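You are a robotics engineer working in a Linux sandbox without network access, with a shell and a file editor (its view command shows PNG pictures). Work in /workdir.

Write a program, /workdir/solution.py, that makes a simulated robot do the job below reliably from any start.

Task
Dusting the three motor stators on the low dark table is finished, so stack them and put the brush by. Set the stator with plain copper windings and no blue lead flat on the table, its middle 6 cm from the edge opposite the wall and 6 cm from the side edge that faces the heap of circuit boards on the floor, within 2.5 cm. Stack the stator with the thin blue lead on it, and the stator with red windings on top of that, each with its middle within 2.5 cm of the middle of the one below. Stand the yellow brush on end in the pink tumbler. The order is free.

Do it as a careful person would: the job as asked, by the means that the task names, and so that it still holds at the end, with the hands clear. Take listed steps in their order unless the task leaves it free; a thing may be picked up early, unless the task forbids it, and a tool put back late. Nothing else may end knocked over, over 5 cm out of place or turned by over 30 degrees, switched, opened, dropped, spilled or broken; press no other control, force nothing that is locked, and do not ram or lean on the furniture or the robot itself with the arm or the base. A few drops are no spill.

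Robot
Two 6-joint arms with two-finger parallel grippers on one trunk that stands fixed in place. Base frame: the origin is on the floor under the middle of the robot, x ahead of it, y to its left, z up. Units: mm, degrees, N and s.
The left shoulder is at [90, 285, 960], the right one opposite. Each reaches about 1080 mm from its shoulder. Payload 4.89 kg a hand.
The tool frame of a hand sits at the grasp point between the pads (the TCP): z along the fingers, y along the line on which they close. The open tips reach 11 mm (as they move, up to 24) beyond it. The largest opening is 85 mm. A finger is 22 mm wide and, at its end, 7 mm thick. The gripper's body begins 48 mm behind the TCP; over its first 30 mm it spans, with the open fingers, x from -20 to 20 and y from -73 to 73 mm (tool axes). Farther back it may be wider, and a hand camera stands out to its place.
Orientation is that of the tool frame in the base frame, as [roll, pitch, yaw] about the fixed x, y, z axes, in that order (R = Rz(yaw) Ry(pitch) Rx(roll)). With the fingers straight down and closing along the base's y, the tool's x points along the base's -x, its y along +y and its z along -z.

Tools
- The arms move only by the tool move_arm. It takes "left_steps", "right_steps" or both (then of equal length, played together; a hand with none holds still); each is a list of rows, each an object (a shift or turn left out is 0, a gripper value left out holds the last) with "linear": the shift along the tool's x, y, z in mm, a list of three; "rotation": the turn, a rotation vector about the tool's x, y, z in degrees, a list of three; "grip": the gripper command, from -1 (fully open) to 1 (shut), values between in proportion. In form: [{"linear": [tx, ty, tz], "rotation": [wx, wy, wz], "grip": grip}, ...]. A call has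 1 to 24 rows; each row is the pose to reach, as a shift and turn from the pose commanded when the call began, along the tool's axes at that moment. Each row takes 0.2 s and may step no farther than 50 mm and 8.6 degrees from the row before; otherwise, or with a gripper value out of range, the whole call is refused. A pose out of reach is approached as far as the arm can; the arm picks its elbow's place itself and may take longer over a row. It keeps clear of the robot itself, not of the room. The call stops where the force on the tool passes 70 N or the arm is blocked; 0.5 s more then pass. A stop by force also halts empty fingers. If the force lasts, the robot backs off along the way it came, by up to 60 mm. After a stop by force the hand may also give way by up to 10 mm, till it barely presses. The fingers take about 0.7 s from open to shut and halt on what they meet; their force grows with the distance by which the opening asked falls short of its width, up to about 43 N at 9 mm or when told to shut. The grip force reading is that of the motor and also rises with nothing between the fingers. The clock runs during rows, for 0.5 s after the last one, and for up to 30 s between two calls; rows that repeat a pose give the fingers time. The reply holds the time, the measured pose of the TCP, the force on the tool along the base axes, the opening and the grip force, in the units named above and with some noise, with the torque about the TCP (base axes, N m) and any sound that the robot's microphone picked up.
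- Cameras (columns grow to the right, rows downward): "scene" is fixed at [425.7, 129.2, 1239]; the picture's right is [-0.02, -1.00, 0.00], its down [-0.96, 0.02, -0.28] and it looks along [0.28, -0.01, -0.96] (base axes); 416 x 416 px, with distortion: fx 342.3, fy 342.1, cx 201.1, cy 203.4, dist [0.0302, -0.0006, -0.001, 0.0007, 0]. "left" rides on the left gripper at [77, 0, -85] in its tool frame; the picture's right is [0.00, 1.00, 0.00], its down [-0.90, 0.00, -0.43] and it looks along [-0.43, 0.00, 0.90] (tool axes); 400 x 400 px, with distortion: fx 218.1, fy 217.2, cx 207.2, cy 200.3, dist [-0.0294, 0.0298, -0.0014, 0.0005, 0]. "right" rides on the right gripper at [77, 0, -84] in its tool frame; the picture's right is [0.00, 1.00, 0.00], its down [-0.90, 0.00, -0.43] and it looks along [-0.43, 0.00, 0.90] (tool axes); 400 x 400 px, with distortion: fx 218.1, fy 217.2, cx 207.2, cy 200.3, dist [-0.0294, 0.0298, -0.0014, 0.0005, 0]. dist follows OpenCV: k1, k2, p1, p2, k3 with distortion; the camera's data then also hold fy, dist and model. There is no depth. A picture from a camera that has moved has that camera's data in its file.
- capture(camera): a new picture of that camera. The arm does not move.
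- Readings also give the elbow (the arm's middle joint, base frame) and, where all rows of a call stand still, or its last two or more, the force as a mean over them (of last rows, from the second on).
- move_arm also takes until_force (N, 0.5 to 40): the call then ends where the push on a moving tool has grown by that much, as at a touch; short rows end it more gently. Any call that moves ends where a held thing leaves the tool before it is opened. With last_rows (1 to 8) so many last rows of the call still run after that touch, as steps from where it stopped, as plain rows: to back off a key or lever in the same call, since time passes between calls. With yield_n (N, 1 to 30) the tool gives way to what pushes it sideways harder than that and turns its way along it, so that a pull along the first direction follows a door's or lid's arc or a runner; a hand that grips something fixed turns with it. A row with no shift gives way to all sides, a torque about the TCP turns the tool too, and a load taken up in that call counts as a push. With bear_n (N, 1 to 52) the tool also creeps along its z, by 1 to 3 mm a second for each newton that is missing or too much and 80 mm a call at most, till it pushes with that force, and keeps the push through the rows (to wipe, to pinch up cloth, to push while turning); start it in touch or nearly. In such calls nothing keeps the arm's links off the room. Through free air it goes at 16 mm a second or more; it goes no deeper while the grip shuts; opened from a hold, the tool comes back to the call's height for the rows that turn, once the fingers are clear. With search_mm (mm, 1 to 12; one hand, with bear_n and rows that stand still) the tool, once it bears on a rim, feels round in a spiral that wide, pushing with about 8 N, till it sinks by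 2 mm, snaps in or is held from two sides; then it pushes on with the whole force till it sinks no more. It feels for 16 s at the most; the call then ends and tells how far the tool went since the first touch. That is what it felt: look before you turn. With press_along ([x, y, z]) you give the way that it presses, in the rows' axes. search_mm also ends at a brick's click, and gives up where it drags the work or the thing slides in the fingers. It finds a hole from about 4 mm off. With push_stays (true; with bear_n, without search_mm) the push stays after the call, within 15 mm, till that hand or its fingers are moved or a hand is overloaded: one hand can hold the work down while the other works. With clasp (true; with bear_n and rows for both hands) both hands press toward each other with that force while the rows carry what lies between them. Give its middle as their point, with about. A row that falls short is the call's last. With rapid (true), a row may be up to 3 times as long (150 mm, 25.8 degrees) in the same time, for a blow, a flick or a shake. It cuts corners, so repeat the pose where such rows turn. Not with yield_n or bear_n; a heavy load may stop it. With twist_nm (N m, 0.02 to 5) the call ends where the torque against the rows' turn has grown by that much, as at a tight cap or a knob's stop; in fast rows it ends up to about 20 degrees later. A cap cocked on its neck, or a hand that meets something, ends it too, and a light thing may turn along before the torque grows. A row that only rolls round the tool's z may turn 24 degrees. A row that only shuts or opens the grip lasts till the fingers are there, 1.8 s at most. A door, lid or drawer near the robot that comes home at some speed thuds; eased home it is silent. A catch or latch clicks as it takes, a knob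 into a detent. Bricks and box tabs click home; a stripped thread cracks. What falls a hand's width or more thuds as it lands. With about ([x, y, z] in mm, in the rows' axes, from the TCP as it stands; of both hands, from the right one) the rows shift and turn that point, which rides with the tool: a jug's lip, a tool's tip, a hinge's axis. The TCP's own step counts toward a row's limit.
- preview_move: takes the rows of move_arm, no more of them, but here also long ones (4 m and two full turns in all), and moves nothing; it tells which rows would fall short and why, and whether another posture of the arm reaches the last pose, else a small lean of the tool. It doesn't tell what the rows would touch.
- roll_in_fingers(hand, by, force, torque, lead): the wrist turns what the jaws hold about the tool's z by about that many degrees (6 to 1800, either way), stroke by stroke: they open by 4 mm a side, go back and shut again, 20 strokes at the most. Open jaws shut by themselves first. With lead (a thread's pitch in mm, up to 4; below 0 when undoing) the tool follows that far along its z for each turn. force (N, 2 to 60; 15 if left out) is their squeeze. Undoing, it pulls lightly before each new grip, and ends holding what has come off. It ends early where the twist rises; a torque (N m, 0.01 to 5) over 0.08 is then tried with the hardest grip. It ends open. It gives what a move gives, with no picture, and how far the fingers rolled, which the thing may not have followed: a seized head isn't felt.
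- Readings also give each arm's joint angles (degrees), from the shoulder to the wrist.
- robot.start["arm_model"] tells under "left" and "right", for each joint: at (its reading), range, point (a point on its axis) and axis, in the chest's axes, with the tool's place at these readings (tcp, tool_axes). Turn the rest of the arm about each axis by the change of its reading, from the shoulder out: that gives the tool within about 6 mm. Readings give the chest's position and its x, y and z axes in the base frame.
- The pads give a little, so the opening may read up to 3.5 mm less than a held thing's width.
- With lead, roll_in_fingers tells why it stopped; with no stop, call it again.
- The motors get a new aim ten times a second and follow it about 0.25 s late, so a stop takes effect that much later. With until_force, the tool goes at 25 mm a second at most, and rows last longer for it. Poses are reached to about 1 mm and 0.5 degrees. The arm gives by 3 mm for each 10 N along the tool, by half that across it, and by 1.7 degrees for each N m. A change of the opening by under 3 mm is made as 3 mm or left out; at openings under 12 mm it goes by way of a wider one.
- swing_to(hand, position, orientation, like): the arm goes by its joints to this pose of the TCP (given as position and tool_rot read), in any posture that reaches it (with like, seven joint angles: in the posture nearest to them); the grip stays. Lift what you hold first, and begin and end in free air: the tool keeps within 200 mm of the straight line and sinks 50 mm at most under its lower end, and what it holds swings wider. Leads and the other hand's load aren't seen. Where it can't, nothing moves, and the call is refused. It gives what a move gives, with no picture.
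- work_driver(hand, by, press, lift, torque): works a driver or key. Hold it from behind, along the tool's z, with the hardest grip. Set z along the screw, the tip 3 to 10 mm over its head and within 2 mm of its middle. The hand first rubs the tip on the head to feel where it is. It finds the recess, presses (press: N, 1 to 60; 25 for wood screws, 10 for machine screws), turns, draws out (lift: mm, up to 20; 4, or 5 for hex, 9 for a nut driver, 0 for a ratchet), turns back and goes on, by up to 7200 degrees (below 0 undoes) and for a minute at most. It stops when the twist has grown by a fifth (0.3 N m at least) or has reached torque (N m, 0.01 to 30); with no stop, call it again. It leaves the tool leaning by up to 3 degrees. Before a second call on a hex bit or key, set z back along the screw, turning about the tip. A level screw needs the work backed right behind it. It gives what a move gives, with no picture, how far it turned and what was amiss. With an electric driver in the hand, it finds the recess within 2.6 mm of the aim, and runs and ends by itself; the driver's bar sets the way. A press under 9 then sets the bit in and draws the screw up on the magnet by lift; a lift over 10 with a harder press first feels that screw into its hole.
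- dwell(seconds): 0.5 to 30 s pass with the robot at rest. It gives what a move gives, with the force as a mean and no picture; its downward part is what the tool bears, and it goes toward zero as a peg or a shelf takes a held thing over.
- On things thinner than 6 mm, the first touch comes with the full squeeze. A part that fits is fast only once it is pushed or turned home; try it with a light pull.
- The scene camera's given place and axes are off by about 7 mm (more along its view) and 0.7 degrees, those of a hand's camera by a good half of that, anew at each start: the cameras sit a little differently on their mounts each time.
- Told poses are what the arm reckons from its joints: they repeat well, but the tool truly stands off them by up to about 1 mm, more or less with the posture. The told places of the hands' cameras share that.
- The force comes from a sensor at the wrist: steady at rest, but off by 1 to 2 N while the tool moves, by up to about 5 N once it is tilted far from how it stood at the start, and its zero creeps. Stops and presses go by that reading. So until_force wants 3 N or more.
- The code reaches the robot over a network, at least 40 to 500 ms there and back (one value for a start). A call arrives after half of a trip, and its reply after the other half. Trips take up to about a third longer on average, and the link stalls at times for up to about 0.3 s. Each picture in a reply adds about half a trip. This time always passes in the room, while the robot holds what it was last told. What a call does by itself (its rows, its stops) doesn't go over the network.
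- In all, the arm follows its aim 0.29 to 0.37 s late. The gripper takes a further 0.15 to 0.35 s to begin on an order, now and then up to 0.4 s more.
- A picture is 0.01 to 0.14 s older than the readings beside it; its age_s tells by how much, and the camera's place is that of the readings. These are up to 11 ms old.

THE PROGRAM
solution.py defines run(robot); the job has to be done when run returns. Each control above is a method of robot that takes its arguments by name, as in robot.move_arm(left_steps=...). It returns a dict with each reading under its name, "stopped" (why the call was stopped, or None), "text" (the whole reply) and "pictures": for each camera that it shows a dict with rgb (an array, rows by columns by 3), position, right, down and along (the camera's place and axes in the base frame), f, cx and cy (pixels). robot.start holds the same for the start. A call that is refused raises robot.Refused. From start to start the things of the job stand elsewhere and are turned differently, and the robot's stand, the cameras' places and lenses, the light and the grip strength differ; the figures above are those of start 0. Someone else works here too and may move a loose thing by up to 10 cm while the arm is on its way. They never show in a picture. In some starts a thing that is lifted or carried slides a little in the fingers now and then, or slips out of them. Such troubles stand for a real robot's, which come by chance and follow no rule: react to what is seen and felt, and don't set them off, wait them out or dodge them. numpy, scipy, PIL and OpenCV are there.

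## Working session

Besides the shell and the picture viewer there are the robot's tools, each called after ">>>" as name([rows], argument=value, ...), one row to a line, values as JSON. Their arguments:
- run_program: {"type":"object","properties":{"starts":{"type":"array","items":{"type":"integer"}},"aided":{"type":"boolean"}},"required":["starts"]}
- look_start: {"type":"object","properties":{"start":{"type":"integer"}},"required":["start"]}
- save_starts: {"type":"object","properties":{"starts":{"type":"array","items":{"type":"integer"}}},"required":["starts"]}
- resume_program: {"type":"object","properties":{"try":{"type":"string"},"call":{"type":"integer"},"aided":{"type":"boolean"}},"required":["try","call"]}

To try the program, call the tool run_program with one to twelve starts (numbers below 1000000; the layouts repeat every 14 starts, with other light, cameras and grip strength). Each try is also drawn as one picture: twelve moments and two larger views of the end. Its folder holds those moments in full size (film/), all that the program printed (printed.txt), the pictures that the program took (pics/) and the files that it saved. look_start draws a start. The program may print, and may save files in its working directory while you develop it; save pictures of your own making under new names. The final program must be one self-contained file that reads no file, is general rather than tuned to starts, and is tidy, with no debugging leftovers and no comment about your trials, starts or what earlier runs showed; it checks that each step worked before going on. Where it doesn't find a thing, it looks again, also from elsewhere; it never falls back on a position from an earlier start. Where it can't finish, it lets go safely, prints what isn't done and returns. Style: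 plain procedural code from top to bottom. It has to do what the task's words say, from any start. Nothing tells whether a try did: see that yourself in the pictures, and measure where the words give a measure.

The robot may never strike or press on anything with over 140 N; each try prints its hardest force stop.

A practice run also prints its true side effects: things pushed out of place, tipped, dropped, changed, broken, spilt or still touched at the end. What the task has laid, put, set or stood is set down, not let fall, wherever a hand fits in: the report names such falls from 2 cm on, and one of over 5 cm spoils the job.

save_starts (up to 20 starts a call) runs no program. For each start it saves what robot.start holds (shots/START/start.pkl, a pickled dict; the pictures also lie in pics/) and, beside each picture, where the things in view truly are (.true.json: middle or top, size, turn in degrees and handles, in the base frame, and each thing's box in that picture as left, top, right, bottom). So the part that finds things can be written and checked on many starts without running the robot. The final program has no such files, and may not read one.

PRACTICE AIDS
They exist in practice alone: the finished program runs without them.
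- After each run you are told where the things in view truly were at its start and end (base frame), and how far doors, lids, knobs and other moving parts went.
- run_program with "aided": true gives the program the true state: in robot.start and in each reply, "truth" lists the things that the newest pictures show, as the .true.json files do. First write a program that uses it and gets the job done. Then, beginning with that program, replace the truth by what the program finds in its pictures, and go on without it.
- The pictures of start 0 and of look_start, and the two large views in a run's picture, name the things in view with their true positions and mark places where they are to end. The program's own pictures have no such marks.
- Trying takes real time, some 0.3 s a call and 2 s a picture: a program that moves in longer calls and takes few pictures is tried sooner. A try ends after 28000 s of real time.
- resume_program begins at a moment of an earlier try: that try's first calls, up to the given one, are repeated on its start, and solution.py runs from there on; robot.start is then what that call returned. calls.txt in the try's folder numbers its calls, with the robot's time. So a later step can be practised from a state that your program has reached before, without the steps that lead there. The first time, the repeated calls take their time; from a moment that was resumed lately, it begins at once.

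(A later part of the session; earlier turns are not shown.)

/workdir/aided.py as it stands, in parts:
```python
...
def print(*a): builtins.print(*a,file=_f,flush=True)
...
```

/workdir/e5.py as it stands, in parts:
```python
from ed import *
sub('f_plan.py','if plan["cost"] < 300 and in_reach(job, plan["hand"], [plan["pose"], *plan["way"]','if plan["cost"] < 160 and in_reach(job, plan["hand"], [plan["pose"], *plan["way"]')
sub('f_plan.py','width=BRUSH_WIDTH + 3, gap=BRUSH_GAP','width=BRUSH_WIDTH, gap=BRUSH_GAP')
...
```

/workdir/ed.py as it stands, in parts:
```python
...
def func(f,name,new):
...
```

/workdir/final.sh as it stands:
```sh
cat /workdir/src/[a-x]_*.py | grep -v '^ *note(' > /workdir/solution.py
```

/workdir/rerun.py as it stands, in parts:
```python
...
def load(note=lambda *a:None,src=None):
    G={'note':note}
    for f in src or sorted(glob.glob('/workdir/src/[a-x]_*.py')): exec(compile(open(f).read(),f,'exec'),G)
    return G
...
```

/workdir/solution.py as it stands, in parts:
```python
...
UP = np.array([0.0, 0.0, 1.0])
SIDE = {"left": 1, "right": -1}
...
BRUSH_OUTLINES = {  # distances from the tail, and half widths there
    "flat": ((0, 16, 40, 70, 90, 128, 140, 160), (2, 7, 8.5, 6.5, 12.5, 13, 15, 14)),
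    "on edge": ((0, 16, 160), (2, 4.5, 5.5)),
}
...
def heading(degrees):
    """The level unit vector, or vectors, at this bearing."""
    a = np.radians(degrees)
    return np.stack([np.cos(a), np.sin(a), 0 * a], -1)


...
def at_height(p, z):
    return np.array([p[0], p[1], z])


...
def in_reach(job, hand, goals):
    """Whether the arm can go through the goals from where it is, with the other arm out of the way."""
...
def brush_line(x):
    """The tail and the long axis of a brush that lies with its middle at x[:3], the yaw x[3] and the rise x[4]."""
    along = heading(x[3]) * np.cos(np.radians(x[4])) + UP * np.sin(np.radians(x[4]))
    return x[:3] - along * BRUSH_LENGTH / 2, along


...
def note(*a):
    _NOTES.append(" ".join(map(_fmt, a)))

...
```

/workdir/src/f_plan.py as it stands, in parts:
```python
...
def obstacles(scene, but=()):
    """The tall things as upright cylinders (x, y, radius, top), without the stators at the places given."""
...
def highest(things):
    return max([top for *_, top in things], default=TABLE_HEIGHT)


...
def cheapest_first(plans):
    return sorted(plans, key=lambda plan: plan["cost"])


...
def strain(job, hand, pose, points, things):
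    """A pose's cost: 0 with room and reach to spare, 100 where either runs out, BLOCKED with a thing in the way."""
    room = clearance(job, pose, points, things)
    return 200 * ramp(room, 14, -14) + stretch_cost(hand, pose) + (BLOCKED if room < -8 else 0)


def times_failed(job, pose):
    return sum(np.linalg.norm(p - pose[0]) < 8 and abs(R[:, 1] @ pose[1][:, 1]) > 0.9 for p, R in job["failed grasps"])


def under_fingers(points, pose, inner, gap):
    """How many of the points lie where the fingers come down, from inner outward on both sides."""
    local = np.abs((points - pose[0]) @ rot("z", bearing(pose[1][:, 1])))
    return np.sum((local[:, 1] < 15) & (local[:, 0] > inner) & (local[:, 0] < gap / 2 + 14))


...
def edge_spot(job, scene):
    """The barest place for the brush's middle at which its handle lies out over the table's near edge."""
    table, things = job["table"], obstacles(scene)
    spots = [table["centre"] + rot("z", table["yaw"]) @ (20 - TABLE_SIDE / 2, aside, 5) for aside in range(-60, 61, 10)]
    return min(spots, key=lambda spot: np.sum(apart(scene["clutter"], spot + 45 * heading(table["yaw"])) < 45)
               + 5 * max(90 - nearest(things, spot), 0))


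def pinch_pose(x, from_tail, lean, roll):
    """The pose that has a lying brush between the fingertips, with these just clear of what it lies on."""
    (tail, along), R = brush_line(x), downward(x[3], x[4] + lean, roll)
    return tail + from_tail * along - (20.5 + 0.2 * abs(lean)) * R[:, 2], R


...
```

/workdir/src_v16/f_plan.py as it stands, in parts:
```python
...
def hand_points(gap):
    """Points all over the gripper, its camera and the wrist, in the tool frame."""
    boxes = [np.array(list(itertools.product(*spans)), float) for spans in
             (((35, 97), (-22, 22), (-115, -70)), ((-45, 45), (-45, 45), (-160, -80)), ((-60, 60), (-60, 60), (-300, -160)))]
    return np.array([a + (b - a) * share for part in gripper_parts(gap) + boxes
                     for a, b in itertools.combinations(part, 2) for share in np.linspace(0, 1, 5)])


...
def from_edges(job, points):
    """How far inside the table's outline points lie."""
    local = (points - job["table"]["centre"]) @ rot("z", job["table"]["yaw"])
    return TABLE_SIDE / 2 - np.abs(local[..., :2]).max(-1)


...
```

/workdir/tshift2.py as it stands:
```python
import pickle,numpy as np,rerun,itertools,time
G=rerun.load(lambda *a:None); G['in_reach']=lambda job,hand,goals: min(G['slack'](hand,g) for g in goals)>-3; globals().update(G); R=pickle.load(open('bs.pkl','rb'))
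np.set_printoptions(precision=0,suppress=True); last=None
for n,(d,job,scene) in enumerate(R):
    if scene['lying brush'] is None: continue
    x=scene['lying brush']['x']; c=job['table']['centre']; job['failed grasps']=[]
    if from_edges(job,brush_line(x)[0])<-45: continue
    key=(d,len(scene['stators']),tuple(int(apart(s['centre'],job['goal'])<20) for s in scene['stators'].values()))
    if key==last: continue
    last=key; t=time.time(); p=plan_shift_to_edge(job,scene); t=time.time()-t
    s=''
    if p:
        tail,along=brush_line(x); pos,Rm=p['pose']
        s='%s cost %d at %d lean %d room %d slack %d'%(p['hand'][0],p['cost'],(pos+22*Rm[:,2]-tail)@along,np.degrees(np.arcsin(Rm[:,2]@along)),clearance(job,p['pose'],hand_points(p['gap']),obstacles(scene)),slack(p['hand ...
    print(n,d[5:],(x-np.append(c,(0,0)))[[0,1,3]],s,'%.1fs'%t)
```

>>> run_program(starts=[1,3,8,9,10,12], aided=true)

```text
start 1: the program ran to its end; ended at 279 s after 127 calls; force stops 0; side effects: none; picture: runs/034_start1/film.png
truly, at the start (base frame, mm): copper stator middle [632.0, 16.0, 326.0], turned 124.0 degrees; low table middle [732.0, 140.0, 150.0], turned -90.0 degrees; stator with a blue lead middle [737.0, 1.0, 324.0], turned -98.0 degrees; red stator middle [725.0, 221.0, 319.0], turned -128.0 degrees; yellow brush middle [544.0, 133.0, 305.0], turned 12.0 degrees; pink tumbler middle [868.0, -30.0, 349.0], turned -10.0 degrees; plastic lever middle [668.0, 288.0, 303.0], turned 7.0 degrees; small red screwdriver middle [724.0, 308.0, 306.0], turned 8.0 degrees; brown screwdriver middle [716.0, 161.0, 313.0], turned -32.0 degrees; yellow screwdriver middle [788.0, 228.0, 309.0], turned -45.0 degrees; white capacitor middle [608.0, 182.0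, 303.0], turned -82.0 degrees; small dark blue capacitor middle [648.0, 177.0, 305.0], turned -20.0 degrees; pale blue box capacitor middle [633.0, 181.0, 302.0], turned -38.0 degrees; small dark blue capacitor middle [625.0, 173.0, 303.0], turned -15.0 degrees; small black capacitor middle [627.0, 165.0, 303.0], turned 7.0 degrees; ceramic resistor middle [657.0, 168.0, 302.0], turned 2.0 degrees
truly, at the end (base frame, mm): copper stator middle [632.0, 16.0, 326.0], turned 124.0 degrees; low table middle [732.0, 140.0, 150.0], turned -90.0 degrees; stator with a blue lead middle [737.0, 1.0, 324.0], turned -98.0 degrees; red stator middle [725.0, 221.0, 319.0], turned -128.0 degrees; yellow brush middle [883.0, -20.0, 381.0], turned -151.0 degrees; pink tumbler middle [868.0, -30.0, 349.0], turned -10.0 degrees; plastic lever middle [668.0, 288.0, 303.0], turned 7.0 degrees; small red screwdriver middle [724.0, 308.0, 306.0], turned 8.0 degrees
[-188.   -8.    5.   12.    0.] True lat 0.1->0.5 [] l [32.  7. 50.] flat cost 35 gap 16.3 True: DROP6 -> [ -43. -121.    5.]
[ -44. -121.    5.   82.    0.] True lat 1.3->0.2 [] r shift w16 flat cost 131 gap 16.0 True: -> [-181.  -11.    5.]
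[-183.  -11.    5.    0.    0.] True lat 0.2->-0.2 [] r [32.  7. 60.] flat cost 38 gap 16.3 True: -> [ 153. -161.   81.]
Not done: the copper stator is not in its place in the stack
Not done: the blue stator is not in its place in the stack
Not done: the red stator is not in its place in the stack
Not done: the job was broken off (KeyError('end'))

start 3: the program ran to its end; ended at 396 s after 174 calls; force stops 0; side effects: none; picture: runs/034_start3/film.png
truly, at the start (base frame, mm): copper stator middle [619.0, -70.0, 326.0], turned 93.0 degrees; low table middle [732.0, 90.0, 150.0], turned -90.0 degrees; stator with a blue lead middle [760.0, -66.0, 324.0], turned -2.0 degrees; red stator middle [725.0, 171.0, 319.0], turned -128.0 degrees; yellow brush middle [544.0, 83.0, 305.0], turned 12.0 degrees; pink tumbler middle [870.0, -70.0, 349.0], turned -90.0 degrees; small red screwdriver middle [724.0, 258.0, 306.0], turned 8.0 degrees; adapter cord middle [928.0, -116.0, 391.0]; plastic lever middle [668.0, 238.0, 303.0], turned 7.0 degrees; yellow screwdriver middle [788.0, 178.0, 309.0], turned -45.0 degrees; brown screwdriver middle [716.0, 111.0, 313.0], turned -32.0 degrees; remote control middle [814.0, 190.0, 311.0], turned -49.0 degrees; small dark blue capacitor middle [648.0, 127.0, 305.0], turned -20.0 degrees; pale blue box capacitor middle [633.0, 131.0, 302.0], turned -38.0 degrees
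truly, at the end (base frame, mm): copper stator middle [619.0, -70.0, 326.0], turned 93.0 degrees; low table middle [732.0, 90.0, 150.0], turned -90.0 degrees; stator with a blue lead middle [760.0, -66.0, 324.0], turned -2.0 degrees; red stator middle [725.0, 171.0, 319.0], turned -128.0 degrees; yellow brush middle [888.0, -64.0, 382.0], turned -166.0 degrees; pink tumbler middle [870.0, -70.0, 349.0], turned -90.0 degrees
[-188.   -8.    5.   12.    0.] True lat -1.8->1.3 [] r [32.  7. 55.] flat cost 25 gap 16.5 True: DROP7 -> [16. 34. 22.]
[ 16.  36.  21. 237.  -5.] True lat -0.8->0.2 [] l shift w26 flat cost 27 gap 26.1 True: -> [-180.  -41.    5.]
[-180.  -39.    5.    0.    0.] True lat -2.3->-2.2 [] r [32.  7. 55.] flat cost 25 gap 40.5 False: -> [-125.  -70.    5.]
[-125.  -68.    5.    0.    0.] True lat 2.4->1.6 [] l shift w16 flat cost 17 gap 16.8 True: -> [-181.  -11.    5.]
[-180.   -9.    5.   -1.    0.] True lat -1.9->1.4 [] r [32.  7. 55.] flat cost 25 gap 16.5 True: -> [ 156. -157.   82.]
Not done: the copper stator is not in its place in the stack
Not done: the blue stator is not in its place in the stack
Not done: the red stator is not in its place in the stack
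Not done: the job was broken off (KeyError('end'))

start 8: the program ran to its end; ended at 327 s after 161 calls; force stops 0; side effects: none; picture: runs/034_start8/film.png
truly, at the start (base frame, mm): copper stator middle [643.0, 25.0, 326.0], turned -106.0 degrees; low table middle [732.0, 190.0, 150.0], turned -90.0 degrees; stator with a blue lead middle [737.0, 51.0, 324.0], turned -98.0 degrees; red stator middle [725.0, 271.0, 319.0], turned -128.0 degrees; yellow brush middle [544.0, 183.0, 305.0], turned 12.0 degrees; pink tumbler middle [870.0, 30.0, 349.0], turned -90.0 degrees; white capacitor middle [608.0, 232.0, 303.0], turned -82.0 degrees; brown screwdriver middle [716.0, 211.0, 313.0], turned -32.0 degrees; plastic lever middle [668.0, 338.0, 303.0], turned 7.0 degrees; small dark blue capacitor middle [625.0, 223.0, 303.0], turned -15.0 degrees; pale blue box capacitor middle [633.0, 231.0, 302.0], turned -38.0 degrees; small dark blue capacitor middle [648.0, 227.0, 305.0], turned -20.0 degrees; ceramic resistor middle [657.0, 218.0, 302.0], turned 2.0 degrees; small red screwdriver middle [724.0, 358.0, 306.0], turned 8.0 degrees; beige plastic scrap middle [678.0, 206.0, 304.0], turned -70.0 degrees; yellow screwdriver middle [788.0, 278.0, 309.0], turned -45.0 degrees
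truly, at the end (base frame, mm): copper stator middle [614.0, 78.0, 326.0], turned -104.0 degrees; low table middle [732.0, 190.0, 150.0], turned -90.0 degrees; stator with a blue lead middle [737.0, 51.0, 324.0], turned -98.0 degrees; red stator middle [725.0, 271.0, 319.0], turned -128.0 degrees; yellow brush middle [889.0, 27.0, 382.0], turned 171.0 degrees; pink tumbler middle [870.0, 30.0, 349.0], turned -90.0 degrees; plastic lever middle [668.0, 339.0, 303.0], turned 7.0 degrees; small red screwdriver middle [724.0, 358.0, 306.0], turned 8.0 degrees; brown screwdriver middle [716.0, 211.0, 313.0], turned -32.0 degrees; white capacitor middle [608.0, 232.0, 303.0], turned -82.0 degrees; pale blue box capacitor middle [633.0, 231.0, 302.0], turned -38.0 degrees; yellow screwdriver middle [788.0, 278.0, 309.0], turned -45.0 degrees; small dark blue capacitor middle [648.0, 227.0, 305.0], turned -20.0 degrees
[-188.   -8.    5.   12.    0.] True lat 1.5->1.3 [] l [32.  7. 55.] flat cost 22 gap 16.3 True: DROP6 -> [ -36. -141.    5.]
[ -37. -142.    5.   97.    0.] False  -> [ -36. -141.    5.]
[ -37. -141.    5.   97.    0.] False  -> [ -36. -141.    5.]
stack move
[ -37. -142.    5.   97.    0.] True lat 1.2->0.5 [] r shift w16 flat cost 65 gap 15.6 True: -> [-178.   -1.    5.]
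[-180.   -3.    5.    1.    0.] True lat 1.7->1.6 [] l [32.  7. 55.] flat cost 32 gap 16.3 True: -> [ 158. -162.   82.]
Not done: the copper stator is not in its place in the stack
Not done: the blue stator is not in its place in the stack
Not done: the red stator is not in its place in the stack
Not done: the job was broken off (KeyError('end'))

start 9: the program ran to its end; ended at 401 s after 194 calls; force stops 0; side effects: none; picture: runs/034_start9/film.png
truly, at the start (base frame, mm): copper stator middle [538.0, 19.0, 326.0], turned -78.0 degrees; low table middle [682.0, 190.0, 150.0], turned -90.0 degrees; stator with a blue lead middle [687.0, 51.0, 324.0], turned -98.0 degrees; red stator middle [675.0, 271.0, 319.0], turned -128.0 degrees; yellow brush middle [494.0, 183.0, 305.0], turned 12.0 degrees; pink tumbler middle [820.0, 30.0, 349.0], turned -90.0 degrees; adapter cord middle [878.0, -16.0, 391.0]; brown screwdriver middle [666.0, 211.0, 313.0], turned -32.0 degrees; plastic lever middle [618.0, 338.0, 303.0], turned 7.0 degrees; white capacitor middle [558.0, 232.0, 303.0], turned -82.0 degrees; pale blue box capacitor middle [583.0, 231.0, 302.0], turned -38.0 degrees; small red screwdriver middle [674.0, 358.0, 306.0], turned 8.0 degrees; ceramic resistor middle [607.0, 218.0, 302.0], turned 2.0 degrees; yellow screwdriver middle [738.0, 278.0, 309.0], turned -45.0 degrees; beige plastic scrap middle [628.0, 206.0, 304.0], turned -70.0 degrees; remote control middle [764.0, 290.0, 311.0], turned -49.0 degrees
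truly, at the end (base frame, mm): copper stator middle [538.0, 19.0, 326.0], turned -78.0 degrees; low table middle [682.0, 190.0, 150.0], turned -90.0 degrees; stator with a blue lead middle [687.0, 51.0, 324.0], turned -98.0 degrees; red stator middle [675.0, 271.0, 319.0], turned -128.0 degrees; yellow brush middle [810.0, 13.0, 383.0], turned 73.0 degrees; pink tumbler middle [820.0, 30.0, 349.0], turned -90.0 degrees; plastic lever middle [618.0, 338.0, 303.0], turned 7.0 degrees; small red screwdriver middle [674.0, 358.0, 306.0], turned 8.0 degrees; brown screwdriver middle [668.0, 213.0, 313.0], turned -31.0 degrees; yellow screwdriver middle [738.0, 278.0, 309.0], turned -45.0 degrees; white capacitor middle [558.0, 232.0, 303.0], turned -82.0 degrees; pale blue box capacitor middle [583.0, 231.0, 302.0], turned -38.0 degrees; ceramic resistor middle [607.0, 218.0, 302.0], turned 2.0 degrees
[-189.   -7.    5.   12.    0.] True lat -0.7->-0.6 [] l [32.  7. 60.] flat cost 23 gap 16.5 True: DROP7 -> [ 34. -55.   9.]
[ 37. -54.   9. 136.   3.] True lat -2.5->-2.4 ['narrow 5.20'] l shift w26 flat cost 62 gap 38.3 False: -> [ 34. -55.   9.]
[ 37. -54.   9. 136.   2.] True lat -2.5->-2.7 ['narrow 1.71'] l shift w26 flat cost 95 gap 38.9 False: -> [ 34. -57.   9.]
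[ 36. -56.  11. 135.   1.] True lat -2.3->-2.0 [] l shift w25 flat cost 66 gap 37.3 False: -> [ 36. -57.  12.]
[ 38. -56.  15. 134.   2.] True lat -2.2->-1.4 [] l shift w10 on edge cost 66 gap 9.9 True: -> [-181.  -40.   10.]
[-181.  -39.    9.   -1.    9.] True lat -1.2->-0.5 [] l [32.  7. 60.] on edge cost 113 gap 9.6 True: -> [ 126. -178.   83.]
Not done: the copper stator is not in its place in the stack
Not done: the blue stator is not in its place in the stack
Not done: the red stator is not in its place in the stack
Not done: the job was broken off (KeyError('end'))

start 10: the program ran to its end; ended at 138 s after 67 calls; force stops 0; side effects: none; picture: runs/034_start10/film.png
truly, at the start (base frame, mm): copper stator middle [634.0, 4.0, 326.0], turned 5.0 degrees; low table middle [732.0, 140.0, 150.0], turned -90.0 degrees; stator with a blue lead middle [737.0, 1.0, 324.0], turned -98.0 degrees; red stator middle [725.0, 221.0, 319.0], turned -128.0 degrees; yellow brush middle [544.0, 133.0, 305.0], turned 12.0 degrees; pink tumbler middle [870.0, -20.0, 349.0], turned -90.0 degrees; yellow screwdriver middle [788.0, 228.0, 309.0], turned -45.0 degrees; small red screwdriver middle [724.0, 308.0, 306.0], turned 8.0 degrees; plastic lever middle [668.0, 288.0, 303.0], turned 7.0 degrees; brown screwdriver middle [716.0, 161.0, 313.0], turned -32.0 degrees; small dark blue capacitor middle [648.0, 177.0, 305.0], turned -20.0 degrees; pale blue box capacitor middle [633.0, 181.0, 302.0], turned -38.0 degrees; ceramic resistor middle [657.0, 168.0, 302.0], turned 2.0 degrees; remote control middle [814.0, 240.0, 311.0], turned -49.0 degrees; small dark blue capacitor middle [625.0, 173.0, 303.0], turned -15.0 degrees; white capacitor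 middle [608.0, 182.0, 303.0], turned -82.0 degrees
truly, at the end (base frame, mm): copper stator middle [634.0, 4.0, 326.0], turned 5.0 degrees; low table middle [732.0, 140.0, 150.0], turned -90.0 degrees; stator with a blue lead middle [737.0, 1.0, 324.0], turned -98.0 degrees; red stator middle [725.0, 221.0, 319.0], turned -128.0 degrees; yellow brush middle [885.0, -32.0, 382.0], turned 159.0 degrees; pink tumbler middle [869.0, -20.0, 349.0], turned -90.0 degrees; plastic lever middle [668.0, 288.0, 303.0], turned 7.0 degrees; small red screwdriver middle [724.0, 308.0, 306.0], turned 8.0 degrees
[-187.   -7.    5.   12.    0.] True lat 0.3->1.1 [] l [32.  7. 50.] flat cost 35 gap 16.3 True: DROP8 -> [ 153. -172.   82.]
Not done: the copper stator is not in its place in the stack
Not done: the blue stator is not in its place in the stack
Not done: the red stator is not in its place in the stack
Not done: the job was broken off (KeyError('end'))

start 12: the program ran to its end; ended at 270 s after 123 calls; force stops 0; side effects: none; picture: runs/034_start12/film.png
truly, at the start (base frame, mm): copper stator middle [589.0, 75.0, 326.0], turned -107.0 degrees; low table middle [681.0, 140.0, 150.0], turned -90.0 degrees; stator with a blue lead middle [687.0, 1.0, 324.0], turned -98.0 degrees; red stator middle [675.0, 221.0, 319.0], turned -128.0 degrees; yellow brush middle [494.0, 133.0, 305.0], turned 12.0 degrees; pink tumbler middle [815.0, -10.0, 349.0], turned -89.0 degrees; small red screwdriver middle [674.0, 308.0, 306.0], turned 8.0 degrees; yellow screwdriver middle [738.0, 228.0, 309.0], turned -45.0 degrees; plastic lever middle [618.0, 289.0, 303.0], turned 7.0 degrees; adapter cord middle [878.0, -66.0, 391.0]; brown screwdriver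 middle [666.0, 161.0, 313.0], turned -32.0 degrees; remote control middle [764.0, 240.0, 311.0], turned -49.0 degrees; small dark blue capacitor middle [598.0, 177.0, 305.0], turned -20.0 degrees; pale blue box capacitor middle [583.0, 181.0, 302.0], turned -38.0 degrees; ceramic resistor middle [607.0, 168.0, 302.0], turned 2.0 degrees; white capacitor middle [558.0, 182.0, 303.0], turned -82.0 degrees
truly, at the end (base frame, mm): copper stator middle [613.0, -13.0, 326.0], turned -107.0 degrees; low table middle [681.0, 140.0, 150.0], turned -90.0 degrees; stator with a blue lead middle [687.0, 1.0, 324.0], turned -98.0 degrees; red stator middle [675.0, 221.0, 319.0], turned -128.0 degrees; yellow brush middle [828.0, -24.0, 382.0], turned 130.0 degrees; pink tumbler middle [815.0, -10.0, 349.0], turned -89.0 degrees; plastic lever middle [618.0, 289.0, 303.0], turned 7.0 degrees; small red screwdriver middle [674.0, 308.0, 306.0], turned 8.0 degrees; yellow screwdriver middle [738.0, 228.0, 309.0], turned -45.0 degrees; brown screwdriver middle [666.0, 161.0, 313.0], turned -32.0 degrees
[-189.   -8.    5.   12.    0.] True lat -1.1->-1.1 [] l [32.  7. 55.] flat cost 19 gap 16.0 True: DROP6 -> [-166.  -32.    5.]
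[-166.  -28.    5.  108.    0.] True lat -1.2->-1.8 [] l shift w25 flat cost 51 gap 26.0 True: -> [-185.   27.    6.]
[-186.   29.    5.    0.    0.] True lat -2.2->-2.3 [] l [32.  7. 60.] flat cost 24 gap 16.3 True: -> [ 145. -166.   82.]
Not done: the copper stator is not in its place in the stack
Not done: the blue stator is not in its place in the stack
Not done: the red stator is not in its place in the stack
Not done: the job was broken off (KeyError('end'))
```

```bash
cd /workdir && cat > q4.py <<'E'
import pickle,sys,numpy as np
for d in sys.argv[1:]:
    log=pickle.load(open(d+'/log.pkl','rb')); last={}
    for i,(n,k,r) in enumerate(log):
        for t in r.get('truth') or []:
            c=np.array(t['centre'])
            if t['name'] in last and np.linalg.norm(c-last[t['name']][0])>25 and 'left_position' in r and max(r['left_finger_force'],r['right_finger_force'])<5 and not last[t['name']][2]:
                j=last[t['name']][1]
                print(d,t['name'],last[t['name']][0].round(),'->',c.round(),'calls',j,i)
                for m in range(max(j-1,i-5),i+3):
                    q=log[m][2]
                    if 'left_position' in q: print('   ',m,log[m][0],q['t'],np.round(q['left_position']),np.round(q['right_position']))
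            last[t['name']]=(c,i,max(r.get('left_finger_force',0),r.get('right_finger_force',0))>5 or (t['name'] in last and last[t['name']][2] and c[2]>last[t['name']][0][2]-1 and c[2]>330))
E
python3 q4.py runs/034_start12 runs/034_start8 runs/034_start3 | cut -c1-130 | head -70
```

```text
runs/034_start12 small black capacitor [555. 197. 303.] -> [577. 165. 303.] calls 7 10
    6 move_arm 12.3 [540. 450. 680.] [617. 230. 534.]
    8 move_arm 15.0 [540. 450. 680.] [739.  53. 533.]
    10 move_arm 17.8 [540. 450. 680.] [674. 109. 621.]
    12 move_arm 21.4 [540. 450. 680.] [725. 133. 621.]
runs/034_start12 white plastic scrap [665. 102. 301.] -> [512.  41. 301.] calls 21 21
    21 move_arm 45.8 [662.  32. 528.] [ 541. -450.  682.]
    23 move_arm 48.6 [647. 118. 621.] [ 542. -450.  682.]
runs/034_start12 white plastic scrap [512.  41. 301.] -> [665. 102. 301.] calls 22 23
    21 move_arm 45.8 [662.  32. 528.] [ 541. -450.  682.]
    23 move_arm 48.6 [647. 118. 621.] [ 542. -450.  682.]
    25 move_arm 52.4 [698. 100. 621.] [ 541. -450.  682.]
runs/034_start12 small black capacitor [566. 172. 302.] -> [555. 197. 303.] calls 32 32
    32 move_arm 80.5 [443. 123. 311.] [ 542. -450.  682.]
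    33 move_arm 82.4 [443. 123. 311.] [ 542. -450.  682.]
    34 move_arm 83.8 [443. 123. 333.] [ 542. -450.  682.]
runs/034_start12 small black capacitor [565. 193. 305.] -> [577. 165. 303.] calls 32 32
    32 move_arm 80.5 [443. 123. 311.] [ 542. -450.  682.]
    33 move_arm 82.4 [443. 123. 311.] [ 542. -450.  682.]
    34 move_arm 83.8 [443. 123. 333.] [ 542. -450.  682.]
runs/034_start12 small dark blue capacitor [598. 177. 305.] -> [576. 158. 302.] calls 43 44
    42 move_arm 97.6 [568. 101. 449.] [ 542. -450.  682.]
    43 move_arm 99.6 [568. 101. 449.] [ 541. -450.  682.]
    44 move_arm 101.5 [569. 101. 519.] [ 542. -450.  682.]
    45 move_arm 104.3 [716. 170. 621.] [ 541. -450.  682.]
runs/034_start12 small dark blue capacitor [598. 177. 305.] -> [576. 158. 302.] calls 50 51
    49 move_arm 110.9 [716. 246. 529.] [ 542. -450.  682.]
    51 move_arm 113.5 [663.  34. 530.] [ 541. -450.  682.]
    53 move_arm 116.4 [647. 121. 621.] [ 542. -450.  682.]
runs/034_start12 small dark blue capacitor [576. 158. 302.] -> [598. 177. 305.] calls 51 51
    51 move_arm 113.5 [663.  34. 530.] [ 541. -450.  682.]
    53 move_arm 116.4 [647. 121. 621.] [ 542. -450.  682.]
runs/034_start12 white plastic scrap [507.  40. 301.] -> [665. 102. 301.] calls 52 53
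    51 move_arm 113.5 [663.  34. 530.] [ 541. -450.  682.]
    53 move_arm 116.4 [647. 121. 621.] [ 542. -450.  682.]
    55 move_arm 120.0 [698. 101. 620.] [ 542. -450.  682.]
runs/034_start12 copper stator [589.  75. 326.] -> [608.   5. 326.] calls 58 59
    58 move_arm 129.6 [511. 134. 520.] [ 542. -450.  682.]
    59 move_arm 131.6 [511. 134. 370.] [ 541. -450.  682.]
    61 move_arm 135.5 [511. 134. 326.] [ 541. -450.  682.]
runs/034_start12 small black capacitor [570. 200. 304.] -> [566. 172. 302.] calls 60 61
    59 move_arm 131.6 [511. 134. 370.] [ 541. -450.  682.]
    61 move_arm 135.5 [511. 134. 326.] [ 541. -450.  682.]
    62 move_arm 137.3 [511. 134. 326.] [ 541. -450.  682.]
    63 move_arm 139.4 [510. 134. 448.] [ 541. -450.  682.]
runs/034_start12 small black capacitor [577. 165. 303.] -> [555. 197. 303.] calls 61 61
    61 move_arm 135.5 [511. 134. 326.] [ 541. -450.  682.]
    62 move_arm 137.3 [511. 134. 326.] [ 541. -450.  682.]
    63 move_arm 139.4 [510. 134. 448.] [ 541. -450.  682.]
runs/034_start12 small black capacitor [555. 197. 303.] -> [566. 172. 302.] calls 68 68
    67 move_arm 149.4 [523. 170. 332.] [ 541. -450.  682.]
    68 move_arm 151.2 [522. 170. 332.] [ 541. -450.  682.]
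    69 move_arm 153.1 [522. 171. 401.] [ 541. -450.  682.]
    70 move_arm 154.8 [523. 171. 520.] [ 542. -450.  682.]
runs/034_start12 small black capacitor [577. 165. 303.] -> [570. 200. 304.] calls 68 68
    67 move_arm 149.4 [523. 170. 332.] [ 541. -450.  682.]
    68 move_arm 151.2 [522. 170. 332.] [ 541. -450.  682.]
    69 move_arm 153.1 [522. 171. 401.] [ 541. -450.  682.]
    70 move_arm 154.8 [523. 171. 520.] [ 542. -450.  682.]
runs/034_start12 small black capacitor [580. 200. 303.] -> [555. 197. 303.] calls 68 69
    67 move_arm 149.4 [523. 170. 332.] [ 541. -450.  682.]
    68 move_arm 151.2 [522. 170. 332.] [ 541. -450.  682.]
    69 move_arm 153.1 [522. 171. 401.] [ 541. -450.  682.]
    70 move_arm 154.8 [523. 171. 520.] [ 542. -450.  682.]
    71 move_arm 158.7 [698. 102. 620.] [ 542. -450.  682.]
runs/034_start12 small black capacitor [555. 197. 303.] -> [566. 172. 302.] calls 69 69
    68 move_arm 151.2 [522. 170. 332.] [ 541. -450.  682.]
    69 move_arm 153.1 [522. 171. 401.] [ 541. -450.  682.]
    70 move_arm 154.8 [523. 171. 520.] [ 542. -450.  682.]
    71 move_arm 158.7 [698. 102. 620.] [ 542. -450.  682.]Traceback (most recent call last):
  File "/workdir/q4.py", line 9, in <module>
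    print(d,t['name'],last[t['name']][0].round(),'->',c.round(),'calls',j,i)
    ~~~~~^^^^^^^^^^^^^^^^^^^^^^^^^^^^^^^^^^^^^^^^^^^^^^^^^^^^^^^^^^^^^^^^^^^
BrokenPipeError: [Errno 32] Broken pipe
```

```bash
cd /workdir && python3 -c "
import pickle,numpy as np
from PIL import Image
ims=[]
for d in ('034_start12','034_start8','029_start0'):
    log=pickle.load(open('runs/%s/log.pkl'%d,'rb'))
    for i,(n,k,r) in enumerate(log):
        if n=='capture':
            h=k['camera']
            if r[h+'_position'][2]<385 and abs(r[h+'_tool_rot'][1])>25: ims.append(r['pictures'][h]['rgb']); break
Image.fromarray(np.hstack(ims)).save('v/q.png')"
```

```text
Traceback (most recent call last):
  File "<string>", line 10, in <module>
    if r[h+'_position'][2]<385 and abs(r[h+'_tool_rot'][1])>25: ims.append(r['pictures'][h]['rgb']); break
       ~^^^^^^^^^^^^^^^
KeyError: 'right_position'
```

View /workdir/v/q.png

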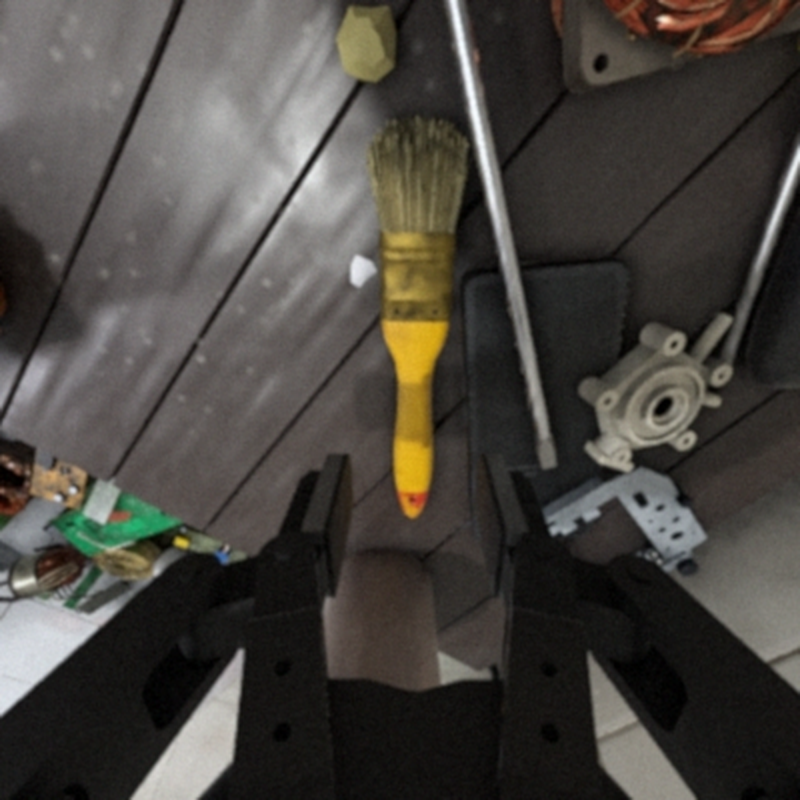

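```bash
cd /workdir && python3 -c "
import pickle,numpy as np
from PIL import Image
ims=[]
for d in ('034_start12','034_start8','029_start0'):
    log=pickle.load(open('runs/%s/log.pkl'%d,'rb'))
    for i,(n,k,r) in enumerate(log):
        if n=='capture':
            h=k['camera']; q=log[i-1][2]
            if q[h+'_position'][2]<385 and abs(q[h+'_tool_rot'][1])>25: ims.append(r['pictures'][h]['rgb']); break
Image.fromarray(np.hstack(ims)).save('v/q.png')"
```

```text
(no output)
```

View /workdir/v/q.png

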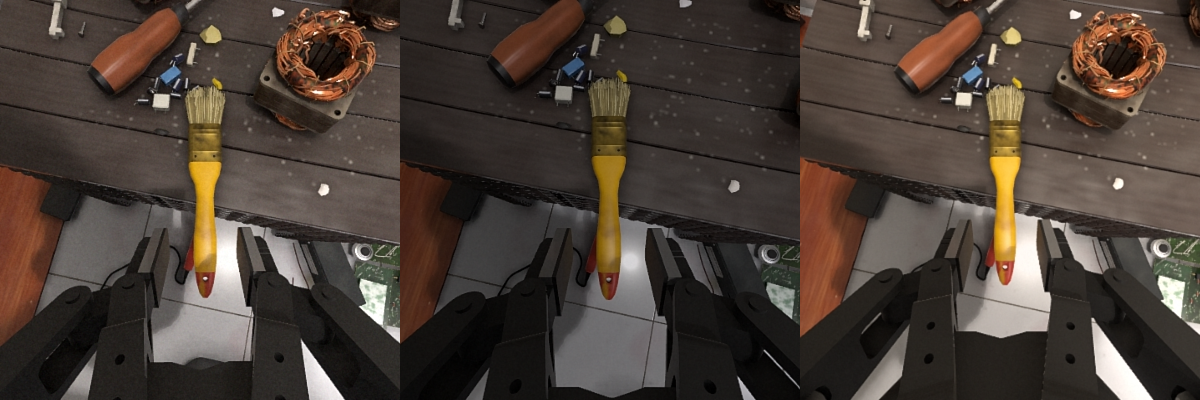

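```bash
cd /workdir && sh final.sh && awk 'length>120 {print FILENAME": "FNR": "length}' solution.py; grep -n -i 'note\|pickle\|truth\|open(' solution.py; python3 -c "import solution" && cat > unused.py <<'E'
import ast,collections,builtins
src=open('solution.py').read(); t=ast.parse(src)
uses=collections.Counter(n.id for n in ast.walk(t) if isinstance(n,ast.Name) and isinstance(n.ctx,ast.Load))
top=set()
for n in t.body:
    names=[n.name] if isinstance(n,ast.FunctionDef) else [x.id for x in n.targets] if isinstance(n,ast.Assign) else [a.asname or a.name for a in n.names] if isinstance(n,(ast.Import,ast.ImportFrom)) else []
    for k in names:
        top.add(k)
        if not uses[k]: print('unused top',k)
for f in t.body:
    if isinstance(f,ast.FunctionDef):
        st={n.id for n in ast.walk(f) if isinstance(n,ast.Name) and isinstance(n.ctx,ast.Store)}|{n.arg for n in ast.walk(f) if isinstance(n,ast.arg)}|{n.name for n in ast.walk(f) if isinstance(n,ast.ExceptHandler)}
        ld={n.id for n in ast.walk(f) if isinstance(n,ast.Name) and isinstance(n.ctx,ast.Load)}
        for k in st-ld-{'_',None}: print('unused',f.name,k)
        for k in ld-st-top-set(dir(builtins)): print('UNDEFINED',f.name,k)
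        for k in st&top: print('shadows',f.name,k)
E
python3 unused.py; wc -l solution.py; sed -n '/^def brush_grasps/,/^# ---.*handling the stators/p' solution.py
```

```text
solution.py: 1052: 122
unused top run
1332 solution.py
def brush_grasps(job, scene):
    """Ways to take the brush by its handle where the table lets that come well into the fingers, with their costs."""
    x, things, grasps = scene["lying brush"]["x"], obstacles(scene), []
    tail, along = brush_line(x)
    points, shut = hand_points(BRUSH_GAP), np.vstack(gripper_parts(BRUSH_WIDTH + 3))
    for lean in range(30, 70, 5):
        R = downward(x[3], lean + x[4], 180)
        for depth in range(7, 15):
            pose = tail + BRUSH_GRIP * along - depth * R[:, 2], R
            corners = pose[0] + shut @ R.T
            if not np.any((corners[:, 2] < TABLE_HEIGHT + 1) & (from_edges(job, corners) > -6)):
                break
        else:
            continue
        held = np.array([BRUSH_GRIP, depth, 90.0 - lean])
        for hand in SIDE:
            plan = plan_insertion(job, scene, hand, held, scene["rim"])
            cost = (strain(job, hand, pose, points, things) + 0.7 * abs(lean - 38) + 3 * depth
                    + 5 * (hand == "right") + 30 * times_failed(job, pose))
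            grasps.append(dict(plan, hand=hand, pose=pose, held=held, brush=x, cost=plan["cost"] + cost))
    return cheapest_first(grasps)


def ways_inward(job, scene, x):
    """Ways for a lying brush's tip, aside and then ahead, that bring the handle in over bare table; the best first."""
    (tail, along), axes, ways = brush_line(x), rot("z", x[3]), []
    u, v, _ = ((scene["clutter"][from_edges(job, scene["clutter"]) > 15] - tail) @ axes).T
    other_things = (u > 0) & ((u > BRUSH_LENGTH + 6) | (abs(v) > 21))
    for aside, ahead in itertools.product(range(-60, 61, 15), range(0, 91, 15)):
        shifts = np.array([(0, 0, 22), (0, aside, 22), (ahead, aside, 22)]) @ axes.T
        swept = (((u < BRUSH_LENGTH) & (abs(v - aside / 2) < abs(aside / 2) + 15))
                 | ((u < BRUSH_LENGTH + ahead + 10) & (abs(v - aside) < 25)))
        overhang = max(10 - from_edges(job, tail + shifts[-1]), 0)
        ways.append({"cost": 20 * np.sum(swept & other_things) + overhang + 0.1 * (abs(aside) + ahead),
                     "places": list(tail + BRUSH_LENGTH * along + shifts)})
    return [way["places"] for way in cheapest_first(ways)]


def raising_course(plan, places, top):
    """Stations (tip, azimuth, tilt) that take the brush through the places as it lies, and stand it up at the last.

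    It is raised about its tip, so where that is just over the table it cannot swing down in the fingers.
    """
    azimuth, tilt, spot = plan["brush"][3] + 180, 90 + plan["brush"][4], places[-1]
    roll = posture(plan["hand"], plan["pose"])[2] - posture(plan["hand"], plan["over"])[2]
    turn = roll + (plan["azimuth"] - azimuth - roll + 180) % 360 - 180
    rise = (0, 70), (0.05, 50), (0.25, 35), (0.5, 25), (0.75, 15), (1, plan["tilt"])
    return ([(place, azimuth, tilt) for place in places]
            + [(spot, azimuth + share * turn, tilt) for share, tilt in rise]
            + [(at_height(spot, max(top, spot[2])), plan["azimuth"], plan["tilt"])])


def plan_brush(job, scene):
    """The best grasp on the brush and a course that stands it up, low down or else over everything; or None."""
    things = obstacles(scene)
    top = highest(things) + 25
    for plan in brush_grasps(job, scene):
        hand, (p, R), (tail, along) = plan["hand"], plan["pose"], held_line(plan["held"])
        brush = [tail + length * along + (0, y, 0) for length in range(0, 161, 16) for y in (-15, 15)]
        load, ways = np.vstack([hand_points(BRUSH_WIDTH), brush]), ways_inward(job, scene, plan["brush"])
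        lifted = ways[0][0]
        aloft = [lifted, at_height(lifted, max(top, lifted[2])), at_height(job["table"]["centre"], top)]
        for places in ways[:12] + [aloft]:
            course = raising_course(plan, places, top)
            poses = [brush_pose(plan["held"], *station) for station in course]
            if max(strain(job, hand, pose, load, things) for pose in poses[1:]) < 70:
                break
        whole = [(p + 100 * UP, R), (p, R), *poses, plan["over"], plan["down"]]
        if plan["cost"] < 300 and in_reach(job, hand, whole):
            return dict(plan, course=course, width=BRUSH_WIDTH, gap=BRUSH_GAP)
    return None


def edge_spot(job, scene):
    """The barest place for the brush's middle at which its handle lies out over the table's near edge."""
    table, things = job["table"], obstacles(scene)
    spots = [table["centre"] + rot("z", table["yaw"]) @ (20 - TABLE_SIDE / 2, aside, 5) for aside in range(-60, 61, 10)]
    return min(spots, key=lambda spot: np.sum(apart(scene["clutter"], spot + 45 * heading(table["yaw"])) < 45)
               + 5 * max(90 - nearest(things, spot), 0))


def pinch_pose(x, from_tail, lean, roll):
    """The pose that has a lying brush between the fingertips, with these just clear of what it lies on."""
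    (tail, along), R = brush_line(x), downward(x[3], x[4] + lean, roll)
    return tail + from_tail * along - (20.5 + 0.2 * abs(lean)) * R[:, 2], R


def plan_shift_to_edge(job, scene):
    """The best grasp from above on a brush that is not at the near edge, and a way that lays it there; or None."""
    x, lies, yaw = scene["lying brush"]["x"], scene["lying brush"]["lies"], job["table"]["yaw"]
    if from_edges(job, brush_line(x)[0]) < -45 and heading(x[3]) @ heading(yaw) > 0.85:
        return None
    at_edge, things, plans = np.append(edge_spot(job, scene), (yaw, 0)), obstacles(scene), []
    for from_tail, lean, roll in itertools.product((28, 45, 62, 100, 118), (0, -20, 20), (0, 180)):
        width = 2 * np.interp(from_tail + np.array([-11, 0, 11]), *BRUSH_OUTLINES[lies]).max()
        points, pose, down = hand_points(width + 12), *(pinch_pose(lie, from_tail, lean, roll) for lie in (x, at_edge))
        way = [(at_height(p, highest(things) + 50), R) for p, R in (pose, down)] + [(down[0] + 15 * UP, down[1])]
        cost = (0.3 * abs(from_tail - 85) + abs(lean) + 50 * times_failed(job, pose)
                + 1.5 * under_fingers(scene["clutter"], pose, width / 2 + 5, width + 8))
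        for hand in SIDE:
            plans.append({"hand": hand, "brush": x, "width": width, "gap": width + 12, "pose": pose, "way": way,
                          "down": down, "cost": cost + max(strain(job, hand, at, points, things) for at in (pose, down))})
    for plan in cheapest_first(plans)[:30]:
        if plan["cost"] < 160 and in_reach(job, plan["hand"], [plan["pose"], *plan["way"], plan["down"]]):
            return plan
    return None

# ---------------------------------------------------------------- handling the stators
```

```bash
cd /workdir && cat > e7.py <<'E'
from ed import *
func('f_plan.py','plan_shift_to_edge','''
def plan_shift_to_edge(job, scene):
    """The best grasp from above on a brush that is not at the near edge, and a way that lays it there; or None."""
    x, lies, yaw = scene["lying brush"]["x"], scene["lying brush"]["lies"], job["table"]["yaw"]
    if from_edges(job, brush_line(x)[0]) < -45 and heading(x[3]) @ heading(yaw) > 0.85:
        return None
    at_edge, things, plans = np.append(edge_spot(job, scene), (yaw, 0)), obstacles(scene), []
    for hand, from_tail, lean, roll in itertools.product(SIDE, (28, 45, 62, 100, 118), (0, -20, 20), (0, 180)):
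        width = 2 * np.interp(from_tail + np.array([-11, 0, 11]), *BRUSH_OUTLINES[lies]).max()
        pose, down = pinch_pose(x, from_tail, lean, roll), pinch_pose(at_edge, from_tail, lean, roll)
        way = [(at_height(p, highest(things) + 50), R) for p, R in (pose, down)] + [(down[0] + 15 * UP, down[1])]
        gap = width + 12
        cost = (max(strain(job, hand, end, hand_points(gap), things) for end in (pose, down))
                + 0.3 * abs(from_tail - 85) + abs(lean) + 50 * times_failed(job, pose)
                + 1.5 * under_fingers(scene["clutter"], pose, width / 2 + 5, gap - 4))
        plans.append(dict(cost=cost, hand=hand, brush=x, width=width, gap=gap, pose=pose, way=way, down=down))
    for plan in cheapest_first(plans)[:30]:
        if plan["cost"] < 160 and in_reach(job, plan["hand"], [plan["pose"], *plan["way"], plan["down"]]):
            note("shift plan", plan["hand"], plan["cost"], plan["width"], at_edge[:3] - job["table"]["centre"])
            return plan
    return None
''')
E
python3 e7.py && python3 tshift2.py | awk '{print $1,$(NF-10),$(NF-9),$(NF-8),$NF}' | tr '\n' ';' ; sh final.sh && awk 'length>120 {print FILENAME": "FNR": "length}' solution.py; python3 unused.py; cp solution.py final_v35.py; rm -rf src_v35; cp -r src src_v35; for i in $(seq 300 313); do echo -n "$i:$((i%14)) "; done
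```

```text
1 cost 52 at 0.4s;5 cost 51 at 0.4s;12 cost 4 at 0.4s;15 cost 4 at 0.4s;18 cost 124 at 0.4s;20 cost 127 at 0.4s;21 cost 9 at 0.4s;28 cost 87 at 0.4s;33 cost 12 at 0.4s;36 cost 36 at 0.4s;38 cost 36 at 0.4s;39 cost 8 at 0.4s;46 cost 24 at 0.4s;51 cost 112 at 0.4s;55 cost 25 at 0.4s;59 cost 25 at 0.4s;61 cost 9 at 0.4s;62 cost 29 at 0.4s;65 cost 23 at 0.4s;67 cost 21 at 0.4s;68 cost 34 at 0.4s;71 cost 4 at 0.4s;unused top run
300:6 301:7 302:8 303:9 304:10 305:11 306:12 307:13 308:0 309:1 310:2 311:3 312:4 313:5 awk: cmd. line:1: (FILENAME=- FNR=23) fatal: attempt to access field -3
```

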